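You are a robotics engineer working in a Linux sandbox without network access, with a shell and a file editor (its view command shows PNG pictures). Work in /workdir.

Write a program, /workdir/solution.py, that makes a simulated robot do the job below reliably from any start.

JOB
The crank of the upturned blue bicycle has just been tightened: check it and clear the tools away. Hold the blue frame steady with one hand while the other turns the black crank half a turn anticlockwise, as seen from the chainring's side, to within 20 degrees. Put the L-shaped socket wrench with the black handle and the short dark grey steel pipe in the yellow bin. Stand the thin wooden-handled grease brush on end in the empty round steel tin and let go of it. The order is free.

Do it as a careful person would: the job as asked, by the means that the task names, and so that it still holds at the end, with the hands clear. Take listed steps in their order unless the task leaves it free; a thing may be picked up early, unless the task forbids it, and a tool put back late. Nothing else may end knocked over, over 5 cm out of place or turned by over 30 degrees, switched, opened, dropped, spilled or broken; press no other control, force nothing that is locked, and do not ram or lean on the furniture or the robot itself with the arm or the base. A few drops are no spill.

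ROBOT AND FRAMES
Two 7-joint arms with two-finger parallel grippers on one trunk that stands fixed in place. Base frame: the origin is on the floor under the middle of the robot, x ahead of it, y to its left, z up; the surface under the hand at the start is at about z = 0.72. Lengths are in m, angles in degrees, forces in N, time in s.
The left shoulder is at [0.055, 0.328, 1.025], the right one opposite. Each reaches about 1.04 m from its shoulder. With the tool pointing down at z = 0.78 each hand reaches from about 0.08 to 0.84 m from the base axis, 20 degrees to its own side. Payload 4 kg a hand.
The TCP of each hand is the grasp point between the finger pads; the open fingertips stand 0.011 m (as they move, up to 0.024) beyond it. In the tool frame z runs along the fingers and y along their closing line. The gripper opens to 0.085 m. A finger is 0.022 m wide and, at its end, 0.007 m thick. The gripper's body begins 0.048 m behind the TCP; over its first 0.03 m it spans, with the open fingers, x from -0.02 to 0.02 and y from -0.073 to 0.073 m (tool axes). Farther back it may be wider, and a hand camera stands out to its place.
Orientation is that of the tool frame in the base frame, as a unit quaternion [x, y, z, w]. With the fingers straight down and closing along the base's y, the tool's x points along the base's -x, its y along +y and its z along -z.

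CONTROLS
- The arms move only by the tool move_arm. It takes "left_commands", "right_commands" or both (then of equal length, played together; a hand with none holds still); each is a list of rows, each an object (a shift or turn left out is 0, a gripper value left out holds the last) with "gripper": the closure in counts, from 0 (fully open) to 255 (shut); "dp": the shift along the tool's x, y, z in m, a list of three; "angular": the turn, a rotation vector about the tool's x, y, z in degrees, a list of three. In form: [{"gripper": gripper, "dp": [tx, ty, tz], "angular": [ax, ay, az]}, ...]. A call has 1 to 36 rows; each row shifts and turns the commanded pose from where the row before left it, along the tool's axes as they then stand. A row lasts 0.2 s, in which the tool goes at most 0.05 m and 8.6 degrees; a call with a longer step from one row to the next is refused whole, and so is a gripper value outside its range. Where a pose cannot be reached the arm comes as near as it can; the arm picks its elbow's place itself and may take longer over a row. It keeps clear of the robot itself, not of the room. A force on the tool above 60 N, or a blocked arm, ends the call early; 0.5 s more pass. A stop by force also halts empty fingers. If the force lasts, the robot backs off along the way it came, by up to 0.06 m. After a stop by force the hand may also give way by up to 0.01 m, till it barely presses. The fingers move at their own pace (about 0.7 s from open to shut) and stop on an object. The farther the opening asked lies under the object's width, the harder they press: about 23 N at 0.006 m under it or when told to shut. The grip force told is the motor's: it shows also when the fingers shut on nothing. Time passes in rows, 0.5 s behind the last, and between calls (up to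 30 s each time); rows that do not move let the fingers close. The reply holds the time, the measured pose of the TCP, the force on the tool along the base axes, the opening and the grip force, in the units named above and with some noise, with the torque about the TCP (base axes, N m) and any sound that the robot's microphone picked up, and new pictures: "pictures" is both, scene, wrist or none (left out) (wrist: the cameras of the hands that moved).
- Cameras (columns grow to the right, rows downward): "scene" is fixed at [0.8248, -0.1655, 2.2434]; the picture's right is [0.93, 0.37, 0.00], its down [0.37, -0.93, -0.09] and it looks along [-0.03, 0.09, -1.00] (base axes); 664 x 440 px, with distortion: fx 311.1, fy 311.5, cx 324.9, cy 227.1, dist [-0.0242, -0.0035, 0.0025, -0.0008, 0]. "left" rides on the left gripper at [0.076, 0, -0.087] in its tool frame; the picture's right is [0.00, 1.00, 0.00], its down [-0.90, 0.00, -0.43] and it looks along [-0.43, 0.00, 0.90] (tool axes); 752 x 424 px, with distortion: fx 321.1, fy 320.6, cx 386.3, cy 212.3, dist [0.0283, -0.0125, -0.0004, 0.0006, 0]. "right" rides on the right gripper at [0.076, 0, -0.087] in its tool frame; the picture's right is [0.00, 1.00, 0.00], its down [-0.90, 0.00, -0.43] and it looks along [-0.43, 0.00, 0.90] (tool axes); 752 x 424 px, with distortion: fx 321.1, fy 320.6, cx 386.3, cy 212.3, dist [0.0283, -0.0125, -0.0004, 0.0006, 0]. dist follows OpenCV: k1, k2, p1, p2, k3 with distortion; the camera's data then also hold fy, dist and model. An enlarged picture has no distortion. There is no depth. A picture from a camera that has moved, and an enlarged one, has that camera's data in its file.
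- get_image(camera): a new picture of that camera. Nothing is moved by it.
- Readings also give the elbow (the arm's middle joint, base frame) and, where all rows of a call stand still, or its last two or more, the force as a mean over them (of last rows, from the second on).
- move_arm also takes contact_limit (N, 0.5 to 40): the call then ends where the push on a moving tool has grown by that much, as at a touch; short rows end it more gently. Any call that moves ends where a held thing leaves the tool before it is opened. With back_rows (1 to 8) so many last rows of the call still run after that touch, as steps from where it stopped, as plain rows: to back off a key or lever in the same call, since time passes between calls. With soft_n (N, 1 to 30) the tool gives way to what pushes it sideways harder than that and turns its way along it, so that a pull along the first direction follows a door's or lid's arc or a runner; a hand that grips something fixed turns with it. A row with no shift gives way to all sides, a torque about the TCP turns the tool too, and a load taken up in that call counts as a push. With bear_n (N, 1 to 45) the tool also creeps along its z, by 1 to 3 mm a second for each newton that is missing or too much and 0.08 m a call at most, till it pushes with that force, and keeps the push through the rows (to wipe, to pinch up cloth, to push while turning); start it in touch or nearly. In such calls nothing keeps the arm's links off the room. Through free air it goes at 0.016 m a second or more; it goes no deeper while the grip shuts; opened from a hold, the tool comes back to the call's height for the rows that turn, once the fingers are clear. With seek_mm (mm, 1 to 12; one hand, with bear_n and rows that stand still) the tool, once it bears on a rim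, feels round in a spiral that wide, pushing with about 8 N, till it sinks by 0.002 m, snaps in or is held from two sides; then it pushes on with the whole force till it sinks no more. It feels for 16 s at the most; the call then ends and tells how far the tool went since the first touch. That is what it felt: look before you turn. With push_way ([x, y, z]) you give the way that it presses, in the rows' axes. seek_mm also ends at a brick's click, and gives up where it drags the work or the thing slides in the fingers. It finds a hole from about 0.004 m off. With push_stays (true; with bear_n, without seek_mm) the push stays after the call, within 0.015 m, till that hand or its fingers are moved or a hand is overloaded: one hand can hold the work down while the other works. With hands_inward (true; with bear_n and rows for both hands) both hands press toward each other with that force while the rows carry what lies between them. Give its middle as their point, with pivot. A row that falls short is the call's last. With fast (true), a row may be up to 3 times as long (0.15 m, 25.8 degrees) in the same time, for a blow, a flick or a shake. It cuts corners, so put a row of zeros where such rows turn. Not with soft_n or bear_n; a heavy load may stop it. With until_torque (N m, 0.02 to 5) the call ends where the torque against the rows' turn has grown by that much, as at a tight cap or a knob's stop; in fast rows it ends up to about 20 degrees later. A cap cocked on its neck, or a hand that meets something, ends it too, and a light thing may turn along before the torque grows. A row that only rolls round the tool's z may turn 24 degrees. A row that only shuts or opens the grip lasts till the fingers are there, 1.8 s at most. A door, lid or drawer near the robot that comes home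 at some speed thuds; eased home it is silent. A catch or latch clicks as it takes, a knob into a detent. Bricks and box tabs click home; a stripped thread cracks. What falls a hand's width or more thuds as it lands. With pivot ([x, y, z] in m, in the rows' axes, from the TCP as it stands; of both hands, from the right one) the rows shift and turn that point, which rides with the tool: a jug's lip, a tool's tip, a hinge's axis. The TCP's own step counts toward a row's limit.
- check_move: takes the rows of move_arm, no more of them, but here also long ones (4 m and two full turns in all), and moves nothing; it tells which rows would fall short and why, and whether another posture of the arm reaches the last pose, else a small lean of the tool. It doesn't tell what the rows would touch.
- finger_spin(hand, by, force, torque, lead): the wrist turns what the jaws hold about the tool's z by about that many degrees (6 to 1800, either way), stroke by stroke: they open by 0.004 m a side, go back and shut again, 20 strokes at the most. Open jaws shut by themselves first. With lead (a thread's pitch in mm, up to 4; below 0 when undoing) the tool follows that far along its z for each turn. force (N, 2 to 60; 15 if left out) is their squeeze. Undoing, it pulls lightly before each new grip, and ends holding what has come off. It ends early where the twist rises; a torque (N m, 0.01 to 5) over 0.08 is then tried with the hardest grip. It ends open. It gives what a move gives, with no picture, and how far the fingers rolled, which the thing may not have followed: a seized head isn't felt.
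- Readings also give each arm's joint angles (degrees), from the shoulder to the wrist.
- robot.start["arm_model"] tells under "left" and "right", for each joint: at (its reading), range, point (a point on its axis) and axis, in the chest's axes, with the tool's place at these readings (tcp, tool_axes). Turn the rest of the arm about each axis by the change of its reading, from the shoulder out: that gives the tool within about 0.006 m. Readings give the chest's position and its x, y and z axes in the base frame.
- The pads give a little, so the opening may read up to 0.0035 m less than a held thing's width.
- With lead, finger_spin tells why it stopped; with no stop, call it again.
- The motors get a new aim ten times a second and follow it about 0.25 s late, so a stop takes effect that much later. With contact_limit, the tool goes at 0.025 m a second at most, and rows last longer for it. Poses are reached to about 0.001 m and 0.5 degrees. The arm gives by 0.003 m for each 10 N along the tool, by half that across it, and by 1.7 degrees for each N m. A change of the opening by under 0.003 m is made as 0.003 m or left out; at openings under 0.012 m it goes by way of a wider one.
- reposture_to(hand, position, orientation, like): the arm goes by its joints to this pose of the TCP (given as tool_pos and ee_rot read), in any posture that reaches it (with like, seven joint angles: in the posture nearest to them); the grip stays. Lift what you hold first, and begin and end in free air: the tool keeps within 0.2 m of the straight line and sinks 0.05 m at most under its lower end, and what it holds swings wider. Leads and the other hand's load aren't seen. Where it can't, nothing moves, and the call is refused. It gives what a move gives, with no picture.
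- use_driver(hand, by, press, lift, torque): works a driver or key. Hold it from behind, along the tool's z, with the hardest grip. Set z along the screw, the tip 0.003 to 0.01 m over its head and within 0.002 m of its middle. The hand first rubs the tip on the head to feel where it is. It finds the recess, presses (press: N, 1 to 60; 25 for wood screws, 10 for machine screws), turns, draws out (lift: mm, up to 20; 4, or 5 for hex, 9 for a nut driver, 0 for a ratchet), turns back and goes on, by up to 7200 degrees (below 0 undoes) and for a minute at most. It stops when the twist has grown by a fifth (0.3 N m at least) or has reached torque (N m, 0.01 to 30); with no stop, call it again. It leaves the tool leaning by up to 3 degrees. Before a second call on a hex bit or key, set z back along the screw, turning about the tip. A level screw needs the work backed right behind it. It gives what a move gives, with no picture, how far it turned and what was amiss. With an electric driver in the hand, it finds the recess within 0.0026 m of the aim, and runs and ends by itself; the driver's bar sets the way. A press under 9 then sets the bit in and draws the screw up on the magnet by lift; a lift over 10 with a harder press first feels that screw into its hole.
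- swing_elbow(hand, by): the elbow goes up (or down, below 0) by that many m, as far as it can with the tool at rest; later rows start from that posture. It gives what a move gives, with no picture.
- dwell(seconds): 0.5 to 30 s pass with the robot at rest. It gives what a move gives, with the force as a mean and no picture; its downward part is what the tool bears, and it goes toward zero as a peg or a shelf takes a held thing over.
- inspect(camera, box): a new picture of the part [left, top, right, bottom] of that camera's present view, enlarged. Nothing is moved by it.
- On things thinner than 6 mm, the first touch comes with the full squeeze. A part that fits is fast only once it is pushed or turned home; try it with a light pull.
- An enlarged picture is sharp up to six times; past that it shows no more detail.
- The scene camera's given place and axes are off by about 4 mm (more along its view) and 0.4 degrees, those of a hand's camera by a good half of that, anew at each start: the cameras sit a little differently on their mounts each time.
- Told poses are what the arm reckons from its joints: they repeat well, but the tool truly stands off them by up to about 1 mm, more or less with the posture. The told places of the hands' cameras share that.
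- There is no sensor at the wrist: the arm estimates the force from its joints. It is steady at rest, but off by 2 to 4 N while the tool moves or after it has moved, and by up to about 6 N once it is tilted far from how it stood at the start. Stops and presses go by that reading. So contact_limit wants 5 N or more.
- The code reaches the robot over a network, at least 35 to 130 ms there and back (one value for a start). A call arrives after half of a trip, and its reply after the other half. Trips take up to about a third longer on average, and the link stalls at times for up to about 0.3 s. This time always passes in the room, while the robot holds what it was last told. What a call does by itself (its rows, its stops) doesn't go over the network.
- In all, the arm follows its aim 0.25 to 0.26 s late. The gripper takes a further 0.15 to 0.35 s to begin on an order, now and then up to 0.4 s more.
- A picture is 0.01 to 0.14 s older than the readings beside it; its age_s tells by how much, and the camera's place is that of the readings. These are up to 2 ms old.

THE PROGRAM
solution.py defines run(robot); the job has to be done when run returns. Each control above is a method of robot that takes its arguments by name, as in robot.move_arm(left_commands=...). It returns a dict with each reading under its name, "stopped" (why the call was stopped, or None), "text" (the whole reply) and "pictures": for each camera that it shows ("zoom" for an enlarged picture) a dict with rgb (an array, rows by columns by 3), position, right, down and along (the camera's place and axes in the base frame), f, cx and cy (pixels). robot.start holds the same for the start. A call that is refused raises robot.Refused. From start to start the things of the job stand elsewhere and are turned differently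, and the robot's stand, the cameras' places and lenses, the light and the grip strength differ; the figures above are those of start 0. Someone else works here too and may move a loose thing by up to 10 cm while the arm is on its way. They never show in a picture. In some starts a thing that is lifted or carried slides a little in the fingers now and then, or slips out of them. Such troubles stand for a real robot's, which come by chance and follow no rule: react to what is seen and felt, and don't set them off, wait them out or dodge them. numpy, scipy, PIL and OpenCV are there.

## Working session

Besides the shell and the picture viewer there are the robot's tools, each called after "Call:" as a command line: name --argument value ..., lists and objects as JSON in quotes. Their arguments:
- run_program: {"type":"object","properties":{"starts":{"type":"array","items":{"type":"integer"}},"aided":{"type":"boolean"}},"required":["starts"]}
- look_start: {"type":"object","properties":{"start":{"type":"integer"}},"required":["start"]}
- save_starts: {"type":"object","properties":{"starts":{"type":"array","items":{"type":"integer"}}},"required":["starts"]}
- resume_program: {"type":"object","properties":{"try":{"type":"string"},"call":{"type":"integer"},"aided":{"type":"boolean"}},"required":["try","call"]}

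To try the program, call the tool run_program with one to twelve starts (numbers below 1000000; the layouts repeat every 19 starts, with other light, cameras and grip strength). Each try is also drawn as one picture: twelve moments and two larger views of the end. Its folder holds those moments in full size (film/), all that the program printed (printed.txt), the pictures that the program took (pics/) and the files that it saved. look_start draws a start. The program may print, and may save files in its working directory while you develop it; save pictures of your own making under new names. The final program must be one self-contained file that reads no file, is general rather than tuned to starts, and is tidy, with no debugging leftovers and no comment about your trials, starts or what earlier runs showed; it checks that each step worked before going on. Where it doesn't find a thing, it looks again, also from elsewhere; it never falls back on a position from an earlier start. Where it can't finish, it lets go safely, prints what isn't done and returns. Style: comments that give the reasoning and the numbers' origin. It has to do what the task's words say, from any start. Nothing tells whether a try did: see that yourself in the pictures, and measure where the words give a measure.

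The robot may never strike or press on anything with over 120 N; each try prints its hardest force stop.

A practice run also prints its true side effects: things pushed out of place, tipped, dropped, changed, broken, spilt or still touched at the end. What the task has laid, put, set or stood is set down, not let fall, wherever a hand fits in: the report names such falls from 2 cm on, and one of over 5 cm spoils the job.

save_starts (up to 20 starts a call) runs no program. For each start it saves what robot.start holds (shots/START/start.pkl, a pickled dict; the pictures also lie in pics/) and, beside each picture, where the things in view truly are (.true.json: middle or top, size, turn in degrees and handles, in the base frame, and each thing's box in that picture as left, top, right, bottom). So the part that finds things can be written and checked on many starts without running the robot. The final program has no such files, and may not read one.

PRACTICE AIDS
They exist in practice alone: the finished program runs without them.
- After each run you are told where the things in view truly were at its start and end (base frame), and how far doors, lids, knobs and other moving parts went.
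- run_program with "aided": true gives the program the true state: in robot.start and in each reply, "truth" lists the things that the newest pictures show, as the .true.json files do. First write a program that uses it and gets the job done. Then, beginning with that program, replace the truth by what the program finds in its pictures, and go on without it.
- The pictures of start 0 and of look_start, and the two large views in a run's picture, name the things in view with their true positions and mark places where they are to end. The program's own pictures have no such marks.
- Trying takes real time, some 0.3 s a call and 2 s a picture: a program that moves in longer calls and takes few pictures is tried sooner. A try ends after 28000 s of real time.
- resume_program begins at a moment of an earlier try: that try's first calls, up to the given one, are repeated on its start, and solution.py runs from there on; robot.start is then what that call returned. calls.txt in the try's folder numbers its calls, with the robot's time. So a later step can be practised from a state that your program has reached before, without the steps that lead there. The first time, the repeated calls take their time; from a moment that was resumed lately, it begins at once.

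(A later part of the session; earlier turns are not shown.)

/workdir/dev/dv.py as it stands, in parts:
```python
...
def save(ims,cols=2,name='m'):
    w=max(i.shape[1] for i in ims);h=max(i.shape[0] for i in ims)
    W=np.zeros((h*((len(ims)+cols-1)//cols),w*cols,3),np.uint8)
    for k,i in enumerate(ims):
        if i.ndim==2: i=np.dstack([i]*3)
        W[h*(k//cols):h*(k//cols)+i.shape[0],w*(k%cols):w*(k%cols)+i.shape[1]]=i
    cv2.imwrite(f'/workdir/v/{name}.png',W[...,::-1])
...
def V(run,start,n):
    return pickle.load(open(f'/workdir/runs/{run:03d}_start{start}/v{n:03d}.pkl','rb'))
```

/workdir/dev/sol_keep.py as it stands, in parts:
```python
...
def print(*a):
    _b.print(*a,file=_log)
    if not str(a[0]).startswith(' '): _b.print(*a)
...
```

Call:
run_program --starts '[11,12,13,14,15,16,17,18]' --aided true

```text
start 11: the program ran to its end; ended at 293 s after 141 calls; force stops 0; side effects: none; picture: runs/010_start11/film.png
truly, at the start (base frame, m): bicycle frame middle [0.969, 0.11, 1.018], turned -90.0 degrees; crank middle [0.914, 0.061, 1.289], turned to -0.5 degrees (shut 0.0, open 360.0); socket wrench middle [0.753, -0.122, 0.73], turned -168.0 degrees; spares bin middle [0.303, 0.158, 0.782], turned -165.0 degrees; steel pipe middle [0.797, -0.184, 0.732], turned -157.0 degrees; grease brush middle [0.517, 0.053, 0.727], turned 66.0 degrees; open tin middle [0.332, -0.202, 0.757], turned 78.0 degrees
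truly, at the end (base frame, m): bicycle frame middle [0.969, 0.11, 1.018], turned -90.0 degrees; crank middle [0.91, 0.083, 1.278], turned to 180.4 degrees (shut 0.0, open 360.0); socket wrench middle [0.288, 0.158, 0.734], turned -74.0 degrees; spares bin middle [0.303, 0.158, 0.782], turned -165.0 degrees; steel pipe middle [0.263, 0.155, 0.748], turned -74.0 degrees; grease brush middle [0.307, -0.227, 0.807], turned 47.0 degrees; open tin middle [0.331, -0.204, 0.757], turned 77.0 degrees; black bicycle middle [0.516, 0.876, 1.161], turned -90.0 degrees; pedal middle [0.363, -0.741, 0.73], turned -10.0 degrees
truly, parts that move: crank turns from 0 (shut) to 360 (open) degrees: -0.5 at the start, -1.4 to 180.4 on the way, 180.4 at the end; chain turns from -100 (shut) to 100 (open) degrees: 4.4 at the start, -3.6 to 4.6 on the way, 3.6 at the end; rear derailleur turns from -14 (shut) to 14 (open) degrees: -0.4 at the start, -1.1 to -0.4 on the way, -1.1 at the end; chain turns from -100 (shut) to 100 (open) degrees: 4.4 at the start, 4.4 to 4.6 on the way, 4.6 at the end; chain turns from -100 (shut) to 100 (open) degrees: -7.9 at the start, -7.9 to -7.4 on the way, -7.4 at the end; chain turns from -100 (shut) to 100 (open) degrees: 13.7 at the start, 13.7 to 13.7 on the way, 13.7 at the end; chain turns from -100 (shut) to 100 (open) degrees: 3.9 at the start, 3.6 to 3.9 on the way, 3.6 at the end; chain turns from -100 (shut) to 100 (open) degrees: 8.6 at the start, 8.6 to 8.9 on the way, 8.9 at the end
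crank 25.5 206.3

start 12: the program ran to its end; ended at 261 s after 138 calls; force stops 0; side effects: none; picture: runs/010_start12/film.png
truly, at the start (base frame, m): bicycle frame middle [1.019, 0.06, 1.018], turned -90.0 degrees; crank middle [0.964, 0.011, 1.289], turned to -0.5 degrees (shut 0.0, open 360.0); socket wrench middle [0.803, -0.172, 0.73], turned -168.0 degrees; spares bin middle [0.445, 0.162, 0.782], turned -66.0 degrees; steel pipe middle [0.847, -0.234, 0.732], turned -157.0 degrees; grease brush middle [0.388, -0.062, 0.727], turned -63.0 degrees; open tin middle [0.587, -0.082, 0.757], turned -7.0 degrees
truly, at the end (base frame, m): bicycle frame middle [1.019, 0.06, 1.018], turned -90.0 degrees; crank middle [0.96, 0.033, 1.277], turned to 181.1 degrees (shut 0.0, open 360.0); socket wrench middle [0.436, 0.176, 0.734], turned -157.0 degrees; spares bin middle [0.445, 0.162, 0.782], turned -66.0 degrees; steel pipe middle [0.467, 0.123, 0.736], turned -158.0 degrees; grease brush middle [0.587, -0.047, 0.807], turned -86.0 degrees; open tin middle [0.587, -0.08, 0.757], turned -8.0 degrees; black bicycle middle [0.566, 0.826, 1.161], turned -90.0 degrees
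truly, parts that move: crank turns from 0 (shut) to 360 (open) degrees: -0.5 at the start, -1.4 to 181.1 on the way, 181.1 at the end; chain turns from -100 (shut) to 100 (open) degrees: 4.4 at the start, 4.4 to 4.6 on the way, 4.6 at the end; chain turns from -100 (shut) to 100 (open) degrees: -3.3 at the start, -4 to -3.3 on the way, -4 at the end; chain turns from -100 (shut) to 100 (open) degrees: 8.6 at the start, 8.6 to 8.9 on the way, 8.9 at the end; chain turns from -100 (shut) to 100 (open) degrees: 0.8 at the start, 0.8 to 1.5 on the way, 1.5 at the end; chain turns from -100 (shut) to 100 (open) degrees: -4.7 at the start, -4.7 to -4.4 on the way, -4.4 at the end; chain turns from -100 (shut) to 100 (open) degrees: 0.4 at the start, 0.1 to 0.4 on the way, 0.1 at the end; chain turns from -100 (shut) to 100 (open) degrees: -7.2 at the start, -7.2 to -7.2 on the way, -7.2 at the end
crank 25.5 207.1

start 13: the program ran to its end; ended at 279 s after 137 calls; force stops 0; side effects: none; picture: runs/010_start13/film.png
truly, at the start (base frame, m): bicycle frame middle [0.969, 0.11, 1.018], turned -90.0 degrees; crank middle [0.914, 0.061, 1.289], turned to -0.5 degrees (shut 0.0, open 360.0); socket wrench middle [0.753, -0.122, 0.73], turned -168.0 degrees; spares bin middle [0.349, 0.0, 0.782], turned 89.0 degrees; steel pipe middle [0.797, -0.184, 0.732], turned -157.0 degrees; grease brush middle [0.373, -0.25, 0.727], turned 115.0 degrees; open tin middle [0.557, -0.034, 0.757], turned -20.0 degrees
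truly, at the end (base frame, m): bicycle frame middle [0.969, 0.11, 1.018], turned -90.0 degrees; crank middle [0.91, 0.083, 1.278], turned to 181.0 degrees (shut 0.0, open 360.0); socket wrench middle [0.353, 0.014, 0.734], turned 180.0 degrees; spares bin middle [0.349, 0.0, 0.782], turned 89.0 degrees; steel pipe middle [0.36, 0.04, 0.748], turned -3.0 degrees; grease brush middle [0.558, 0.002, 0.807], turned -83.0 degrees; open tin middle [0.558, -0.032, 0.757], turned -20.0 degrees; black bicycle middle [0.516, 0.876, 1.161], turned -90.0 degrees; pedal middle [0.363, -0.741, 0.73], turned -10.0 degrees
truly, parts that move: crank turns from 0 (shut) to 360 (open) degrees: -0.5 at the start, -1.5 to 181 on the way, 181 at the end; chain turns from -100 (shut) to 100 (open) degrees: 8.6 at the start, 4.6 to 8.6 on the way, 4.6 at the end; chain turns from -100 (shut) to 100 (open) degrees: 4.4 at the start, 4.4 to 4.6 on the way, 4.6 at the end; chain turns from -100 (shut) to 100 (open) degrees: 8.6 at the start, 8.6 to 8.9 on the way, 8.9 at the end; rear derailleur turns from -14 (shut) to 14 (open) degrees: -0.4 at the start, -1 to -0.4 on the way, -1 at the end; chain turns from -100 (shut) to 100 (open) degrees: -7.9 at the start, -7.9 to -7.4 on the way, -7.4 at the end; chain turns from -100 (shut) to 100 (open) degrees: 13.7 at the start, 13.7 to 13.7 on the way, 13.7 at the end; chain turns from -100 (shut) to 100 (open) degrees: 3.9 at the start, 3.6 to 3.9 on the way, 3.6 at the end
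crank 25.5 206.9

start 14: the program ran to its end; ended at 276 s after 138 calls; force stops 0; side effects: none; picture: runs/010_start14/film.png
truly, at the start (base frame, m): bicycle frame middle [0.969, 0.11, 1.018], turned -90.0 degrees; crank middle [0.914, 0.061, 1.289], turned to -0.5 degrees (shut 0.0, open 360.0); socket wrench middle [0.753, -0.122, 0.73], turned -168.0 degrees; spares bin middle [0.438, 0.163, 0.782], turned -20.0 degrees; steel pipe middle [0.797, -0.184, 0.732], turned -157.0 degrees; grease brush middle [0.379, -0.251, 0.727], turned 116.0 degrees; open tin middle [0.471, -0.067, 0.757], turned 34.0 degrees
truly, at the end (base frame, m): bicycle frame middle [0.969, 0.11, 1.018], turned -90.0 degrees; crank middle [0.91, 0.083, 1.278], turned to 180.6 degrees (shut 0.0, open 360.0); socket wrench middle [0.423, 0.165, 0.734], turned -109.0 degrees; spares bin middle [0.438, 0.163, 0.782], turned -20.0 degrees; steel pipe middle [0.399, 0.18, 0.748], turned -112.0 degrees; grease brush middle [0.462, -0.033, 0.807], turned -69.0 degrees; open tin middle [0.47, -0.065, 0.757], turned 33.0 degrees; black bicycle middle [0.516, 0.876, 1.161], turned -90.0 degrees; pedal middle [0.363, -0.741, 0.73], turned -10.0 degrees
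truly, parts that move: crank turns from 0 (shut) to 360 (open) degrees: -0.5 at the start, -1.4 to 180.6 on the way, 180.6 at the end; chain turns from -100 (shut) to 100 (open) degrees: 8.6 at the start, -3.6 to 8.6 on the way, -3.6 at the end; chain turns from -100 (shut) to 100 (open) degrees: 4.4 at the start, 4.4 to 4.6 on the way, 4.6 at the end; chain turns from -100 (shut) to 100 (open) degrees: 8.6 at the start, 8.6 to 8.9 on the way, 8.9 at the end; rear derailleur turns from -14 (shut) to 14 (open) degrees: -0.4 at the start, -1 to -0.4 on the way, -1 at the end; chain turns from -100 (shut) to 100 (open) degrees: -7.9 at the start, -7.9 to -7.4 on the way, -7.4 at the end; chain turns from -100 (shut) to 100 (open) degrees: 13.7 at the start, 13.7 to 13.7 on the way, 13.7 at the end; chain turns from -100 (shut) to 100 (open) degrees: 3.9 at the start, 3.6 to 3.9 on the way, 3.6 at the end
crank 25.5 206.5

start 15: the program ran to its end; ended at 308 s after 144 calls; force stops 0; side effects: none; picture: runs/010_start15/film.png
truly, at the start (base frame, m): bicycle frame middle [0.969, 0.11, 1.018], turned -90.0 degrees; crank middle [0.914, 0.061, 1.289], turned to -0.5 degrees (shut 0.0, open 360.0); socket wrench middle [0.753, -0.122, 0.73], turned -168.0 degrees; spares bin middle [0.413, 0.33, 0.782], turned -86.0 degrees; steel pipe middle [0.797, -0.184, 0.732], turned -157.0 degrees; grease brush middle [0.473, -0.053, 0.727], turned -89.0 degrees; open tin middle [0.376, -0.363, 0.757], turned 178.0 degrees
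truly, at the end (base frame, m): bicycle frame middle [0.969, 0.11, 1.018], turned -90.0 degrees; crank middle [0.91, 0.083, 1.277], turned to 181.0 degrees (shut 0.0, open 360.0); socket wrench middle [0.406, 0.336, 0.734], turned 3.0 degrees; spares bin middle [0.413, 0.33, 0.782], turned -86.0 degrees; steel pipe middle [0.421, 0.332, 0.736], turned -179.0 degrees; grease brush middle [0.356, -0.394, 0.807], turned 49.0 degrees; open tin middle [0.374, -0.365, 0.757], turned 179.0 degrees; black bicycle middle [0.516, 0.876, 1.161], turned -90.0 degrees; pedal middle [0.363, -0.741, 0.73], turned -10.0 degrees
truly, parts that move: crank turns from 0 (shut) to 360 (open) degrees: -0.5 at the start, -1.5 to 181 on the way, 181 at the end; chain turns from -100 (shut) to 100 (open) degrees: 8.6 at the start, -3.6 to 8.6 on the way, -3.6 at the end; chain turns from -100 (shut) to 100 (open) degrees: 4.4 at the start, 4.4 to 4.6 on the way, 4.6 at the end; chain turns from -100 (shut) to 100 (open) degrees: 8.6 at the start, 8.6 to 8.9 on the way, 8.9 at the end; rear derailleur turns from -14 (shut) to 14 (open) degrees: -0.4 at the start, -1.1 to -0.4 on the way, -1.1 at the end; chain turns from -100 (shut) to 100 (open) degrees: -7.9 at the start, -7.9 to -7.4 on the way, -7.4 at the end; chain turns from -100 (shut) to 100 (open) degrees: 13.7 at the start, 13.7 to 13.7 on the way, 13.7 at the end; chain turns from -100 (shut) to 100 (open) degrees: 3.9 at the start, 3.6 to 3.9 on the way, 3.6 at the end
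crank 25.5 207.0

start 16: the program ran to its end; ended at 266 s after 137 calls; force stops 0; side effects: none; picture: runs/010_start16/film.png
truly, at the start (base frame, m): bicycle frame middle [0.969, 0.06, 1.018], turned -90.0 degrees; crank middle [0.914, 0.011, 1.289], turned to -0.5 degrees (shut 0.0, open 360.0); socket wrench middle [0.753, -0.172, 0.73], turned -168.0 degrees; spares bin middle [0.335, 0.217, 0.782], turned -56.0 degrees; steel pipe middle [0.797, -0.234, 0.732], turned -157.0 degrees; grease brush middle [0.321, -0.144, 0.727], turned -24.0 degrees; open tin middle [0.357, -0.257, 0.757], turned 38.0 degrees
truly, at the end (base frame, m): bicycle frame middle [0.969, 0.06, 1.018], turned -90.0 degrees; crank middle [0.91, 0.033, 1.278], turned to 180.3 degrees (shut 0.0, open 360.0); socket wrench middle [0.323, 0.227, 0.734], turned -145.0 degrees; spares bin middle [0.335, 0.217, 0.782], turned -56.0 degrees; steel pipe middle [0.315, 0.251, 0.748], turned -147.0 degrees; grease brush middle [0.332, -0.282, 0.807], turned 40.0 degrees; open tin middle [0.355, -0.258, 0.757], turned 39.0 degrees; black bicycle middle [0.516, 0.826, 1.161], turned -90.0 degrees
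truly, parts that move: crank turns from 0 (shut) to 360 (open) degrees: -0.5 at the start, -1 to 180.3 on the way, 180.3 at the end; lower fork legs slides from 0 (shut) to 35 (open) mm: 0.5 at the start, 0.3 to 0.5 on the way, 0.3 at the end; rear derailleur turns from -14 (shut) to 14 (open) degrees: -0.4 at the start, -0.4 to -0.4 on the way, -0.4 at the end; chain turns from -100 (shut) to 100 (open) degrees: 13.7 at the start, 13.7 to 13.7 on the way, 13.7 at the end; chain turns from -100 (shut) to 100 (open) degrees: 3.9 at the start, 3.9 to 3.9 on the way, 3.9 at the end; chain turns from -100 (shut) to 100 (open) degrees: -7.9 at the start, -7.9 to -7.9 on the way, -7.9 at the end; chain turns from -100 (shut) to 100 (open) degrees: 4.4 at the start, 4.4 to 4.6 on the way, 4.6 at the end; chain turns from -100 (shut) to 100 (open) degrees: -3.3 at the start, -4 to -3.3 on the way, -4 at the end
crank 25.5 206.3

start 17: the program ran to its end; ended at 341 s after 160 calls; force stops 0; side effects: none; picture: runs/010_start17/film.png
truly, at the start (base frame, m): bicycle frame middle [0.969, 0.11, 1.018], turned -90.0 degrees; crank middle [0.914, 0.061, 1.289], turned to -0.5 degrees (shut 0.0, open 360.0); socket wrench middle [0.753, -0.122, 0.73], turned -168.0 degrees; spares bin middle [0.372, 0.31, 0.782], turned -115.0 degrees; steel pipe middle [0.797, -0.184, 0.732], turned -157.0 degrees; grease brush middle [0.369, -0.13, 0.727], turned -177.0 degrees; open tin middle [0.559, -0.114, 0.757], turned 12.0 degrees
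truly, at the end (base frame, m): bicycle frame middle [0.969, 0.11, 1.018], turned -90.0 degrees; crank middle [0.91, 0.083, 1.277], turned to 181.6 degrees (shut 0.0, open 360.0); socket wrench middle [0.362, 0.297, 0.734], turned -25.0 degrees; spares bin middle [0.372, 0.31, 0.782], turned -116.0 degrees; steel pipe middle [0.397, 0.36, 0.736], turned -25.0 degrees; grease brush middle [0.581, -0.142, 0.807], turned 121.0 degrees; open tin middle [0.561, -0.116, 0.757], turned 12.0 degrees; black bicycle middle [0.516, 0.876, 1.161], turned -90.0 degrees; pedal middle [0.363, -0.741, 0.73], turned -10.0 degrees
truly, parts that move: crank turns from 0 (shut) to 360 (open) degrees: -0.5 at the start, -1.9 to 181.6 on the way, 181.6 at the end; chain turns from -100 (shut) to 100 (open) degrees: 8.6 at the start, -3.6 to 8.6 on the way, -3.6 at the end; chain turns from -100 (shut) to 100 (open) degrees: 4.4 at the start, 4.4 to 4.6 on the way, 4.6 at the end; chain turns from -100 (shut) to 100 (open) degrees: 8.6 at the start, 8.6 to 8.9 on the way, 8.9 at the end; rear derailleur turns from -14 (shut) to 14 (open) degrees: -0.4 at the start, -1 to -0.4 on the way, -1 at the end; chain turns from -100 (shut) to 100 (open) degrees: -7.9 at the start, -7.9 to -7.4 on the way, -7.4 at the end; chain turns from -100 (shut) to 100 (open) degrees: 13.7 at the start, 13.7 to 13.7 on the way, 13.7 at the end; chain turns from -100 (shut) to 100 (open) degrees: 3.9 at the start, 3.6 to 3.9 on the way, 3.6 at the end
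crank 25.5 207.5
Trying again: the grease brush left the fingers.

start 18: the program ran to its end; ended at 296 s after 140 calls; force stops 0; side effects: none; picture: runs/010_start18/film.png
truly, at the start (base frame, m): bicycle frame middle [0.969, 0.11, 1.018], turned -90.0 degrees; crank middle [0.914, 0.061, 1.289], turned to -0.5 degrees (shut 0.0, open 360.0); socket wrench middle [0.753, -0.122, 0.73], turned -168.0 degrees; spares bin middle [0.311, 0.254, 0.782], turned 19.0 degrees; steel pipe middle [0.797, -0.184, 0.732], turned -157.0 degrees; grease brush middle [0.37, 0.027, 0.727], turned 120.0 degrees; open tin middle [0.525, -0.145, 0.757], turned 103.0 degrees
truly, at the end (base frame, m): bicycle frame middle [0.969, 0.11, 1.018], turned -90.0 degrees; crank middle [0.91, 0.083, 1.278], turned to 180.4 degrees (shut 0.0, open 360.0); socket wrench middle [0.298, 0.245, 0.734], turned -70.0 degrees; spares bin middle [0.311, 0.254, 0.782], turned 19.0 degrees; steel pipe middle [0.285, 0.232, 0.745], turned -78.0 degrees; grease brush middle [0.542, -0.176, 0.807], turned 117.0 degrees; open tin middle [0.526, -0.146, 0.757], turned 102.0 degrees; black bicycle middle [0.516, 0.876, 1.161], turned -90.0 degrees; pedal middle [0.363, -0.741, 0.73], turned -10.0 degrees
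truly, parts that move: crank turns from 0 (shut) to 360 (open) degrees: -0.5 at the start, -1.4 to 180.4 on the way, 180.4 at the end; chain turns from -100 (shut) to 100 (open) degrees: 8.6 at the start, -3.6 to 8.6 on the way, -3.6 at the end; chain turns from -100 (shut) to 100 (open) degrees: 4.4 at the start, 4.4 to 4.6 on the way, 4.6 at the end; chain turns from -100 (shut) to 100 (open) degrees: 8.6 at the start, 8.6 to 8.9 on the way, 8.9 at the end; rear derailleur turns from -14 (shut) to 14 (open) degrees: -0.4 at the start, -1 to -0.4 on the way, -1 at the end; chain turns from -100 (shut) to 100 (open) degrees: -7.9 at the start, -7.9 to -7.4 on the way, -7.4 at the end; chain turns from -100 (shut) to 100 (open) degrees: 13.7 at the start, 13.7 to 13.7 on the way, 13.7 at the end; chain turns from -100 (shut) to 100 (open) degrees: 3.9 at the start, 3.6 to 3.9 on the way, 3.6 at the end
crank 25.5 206.3
```

```bash
cd /workdir/dev; cat mont.py; python3 - <<'E'
from dv import *
import glob
for f in sorted(glob.glob('/workdir/runs/010_start11/v*.pkl')):
    v=pickle.load(open(f,'rb')); print(f[-8:-4],v['tag'],v['side'],v['held'],v['hand'][:3,3].round(3),round(v['opening'],3))
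ims=[V(10,11,n)['pic']['rgb'] for n in range(1,9)]
save(ims,2)
E
```

```text
import sys
from PIL import Image
out=sys.argv[1]; cols=int(sys.argv[2]); fs=sys.argv[3:]
flip=False; sc=1
while fs[0].startswith('-'):
    if fs[0]=='-f': flip=True
    else: sc=float(fs[0][2:])
    fs=fs[1:]
ims=[Image.open(f).convert('RGB') for f in fs]
if flip: ims=[i.rotate(180) for i in ims]
if sc!=1: ims=[i.resize((int(i.width*sc),int(i.height*sc)),Image.LANCZOS) for i in ims]
w=max(i.width for i in ims);h=max(i.height for i in ims)
W=Image.new('RGB',(w*cols,h*((len(ims)+cols-1)//cols)))
for k,i in enumerate(ims): W.paste(i,(w*(k%cols),h*(k//cols)))
W.save(out)
v001 find_bike<run left None [0.563 0.231 1.325] 0.085
v002 find_bike<run right None [ 0.564 -0.23   1.325] 0.085
v003 read_crank<turn_crank right None [ 0.765 -0.07   1.241] 0.085
v004 read_crank<turn_crank right None [0.74  0.041 1.246] 0.085
v005 hold_frame<turn_crank left None [0.766 0.312 1.127] 0.085
v006 read_crank<turn_crank right None [ 0.765 -0.071  1.242] 0.085
v007 read_crank<turn_crank right None [0.74  0.042 1.246] 0.085
v008 look_down<search left None [0.36  0.209 1.172] 0.085
v009 watch<take right None [ 0.742 -0.148  0.906] 0.033
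v010 watch<take right None [ 0.753 -0.15   0.793] 0.033
v011 take<clear_away right socket wrench [ 0.761 -0.151  0.789] 0.021
v012 carry<lay_in_bin right socket wrench [0.316 0.167 0.906] 0.021
v013 watch<carry right socket wrench [0.316 0.167 0.906] 0.021
v014 lay_in_bin<clear_away right socket wrench [0.316 0.167 0.76 ] 0.02
v015 look_down<clear_away right None [0.249 0.128 0.983] 0.085
v016 watch<take right None [ 0.778 -0.191  0.906] 0.037
v017 watch<take right None [ 0.788 -0.188  0.79 ] 0.037
v018 take<clear_away right steel pipe [ 0.795 -0.185  0.786] 0.025
v019 carry<lay_in_bin right steel pipe [0.273 0.155 0.905] 0.025
v020 watch<carry right steel pipe [0.273 0.155 0.905] 0.025
v021 lay_in_bin<clear_away right steel pipe [0.273 0.156 0.77 ] 0.025
v022 look_down<clear_away right None [0.249 0.128 0.983] 0.085
v023 watch<take left None [ 0.478 -0.035  0.905] 0.025
v024 watch<take left None [ 0.489 -0.01   0.786] 0.025
v025 take<clear_away left grease brush [0.498 0.011 0.788] 0.013
v026 look_down<stand_in_tin left grease brush [ 0.278 -0.172  0.943] 0.013
v027 carry<stand_in_tin left grease brush [ 0.331 -0.203  0.965] 0.013
v028 watch<carry left grease brush [ 0.331 -0.203  0.965] 0.013
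v029 stand_in_tin<clear_away left grease brush [ 0.317 -0.218  0.856] 0.013
v030 stand_in_tin<clear_away left None [ 0.361 -0.172  1.004] 0.05
v031 look_down<clear_away left None [ 0.278 -0.172  0.983] 0.085
```

View /workdir/v/m.png

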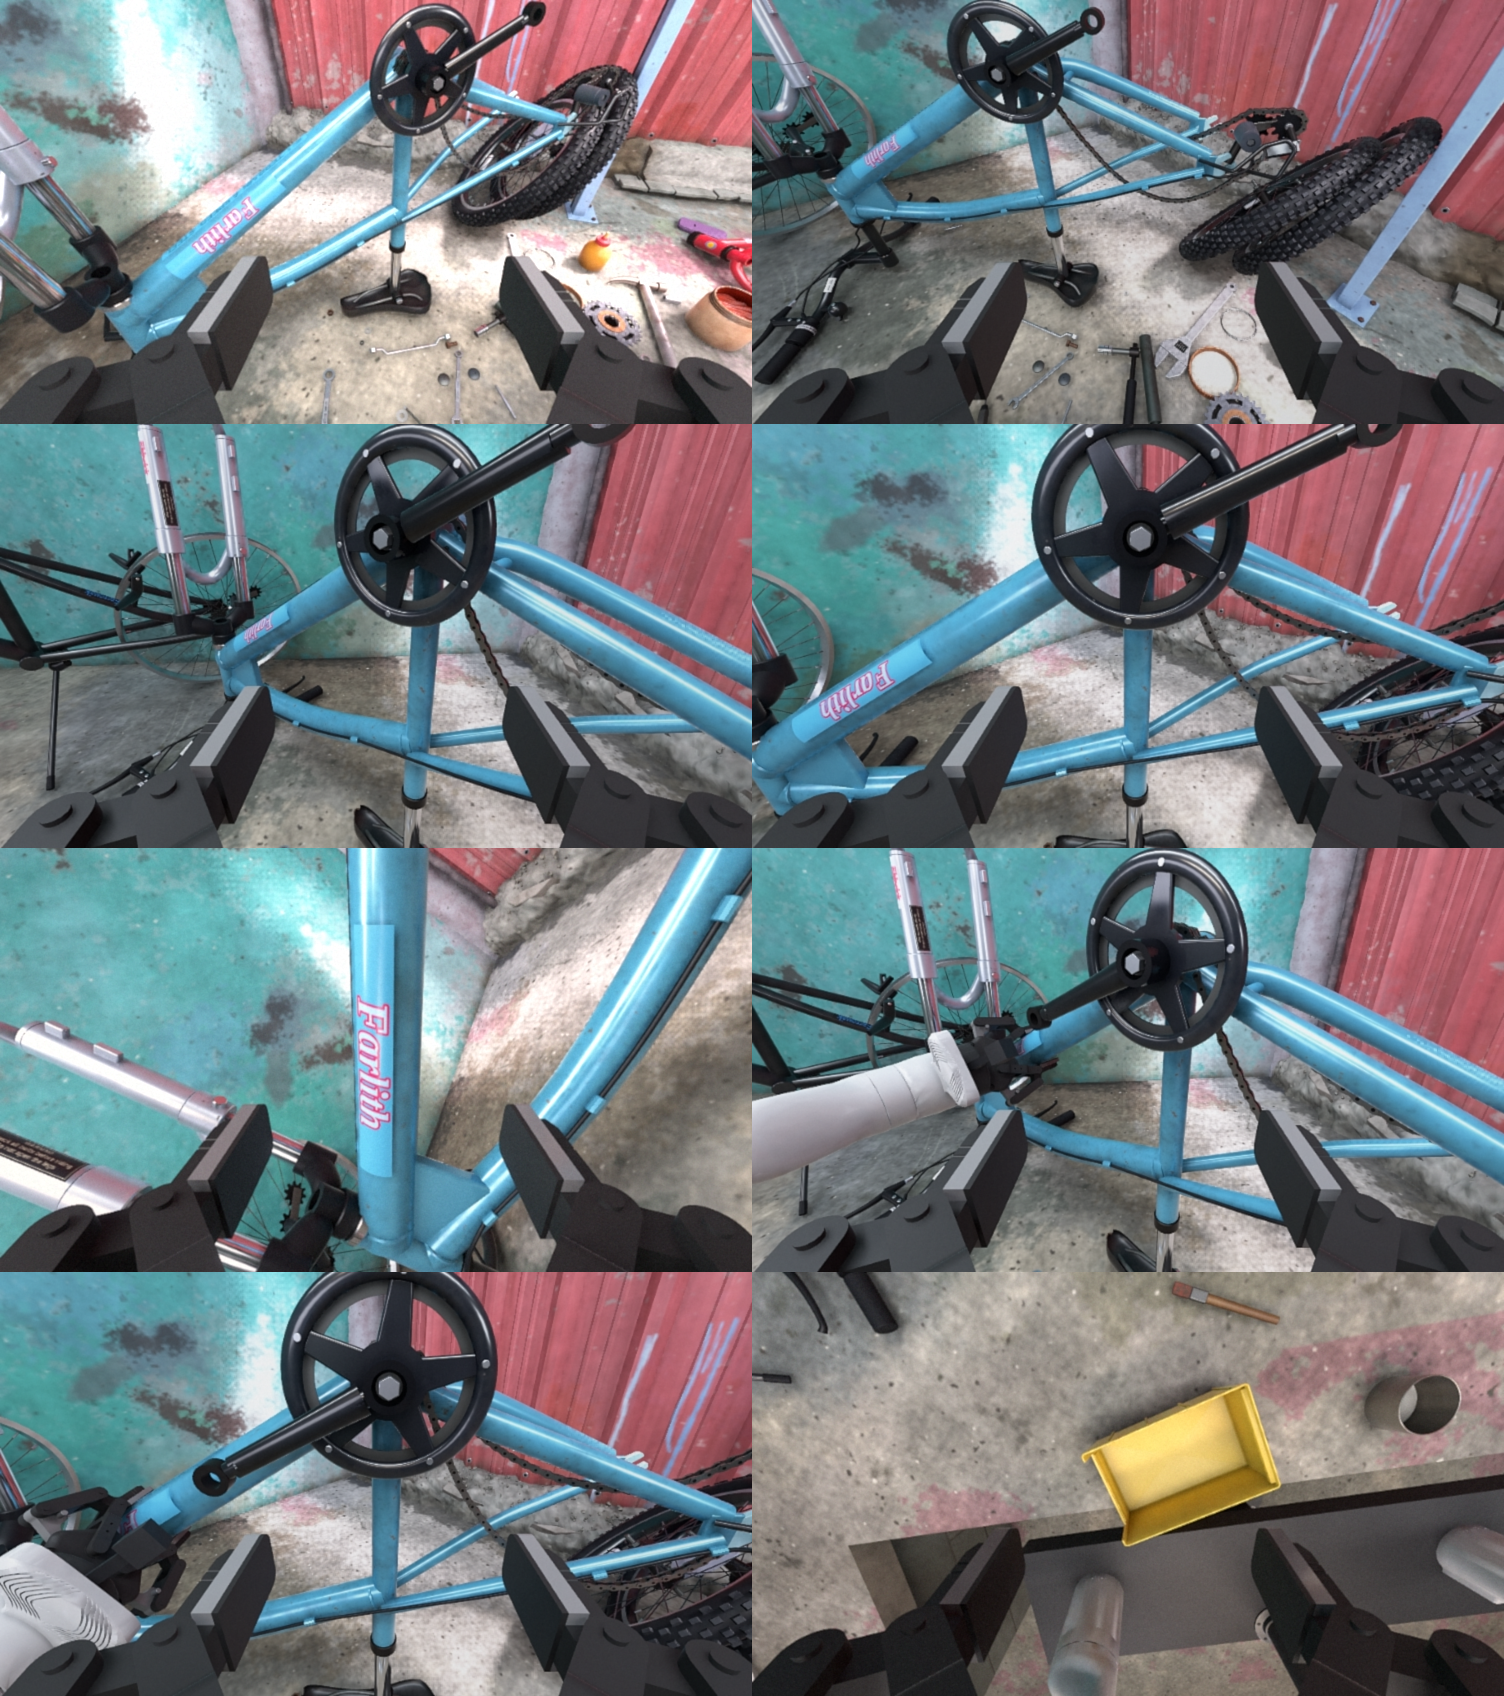

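```bash
cd /workdir/dev; python3 - <<'E'
from dv import *
ims=[cv2.resize(V(10,11,n)['pic']['rgb'],None,fx=0.7,fy=0.7,interpolation=cv2.INTER_AREA) for n in (9,10,11,12,14,15,16,17,18,19,22,23,24,25,26,27,30,31)]
save(ims,3)
E
```

```text
(no output)
```

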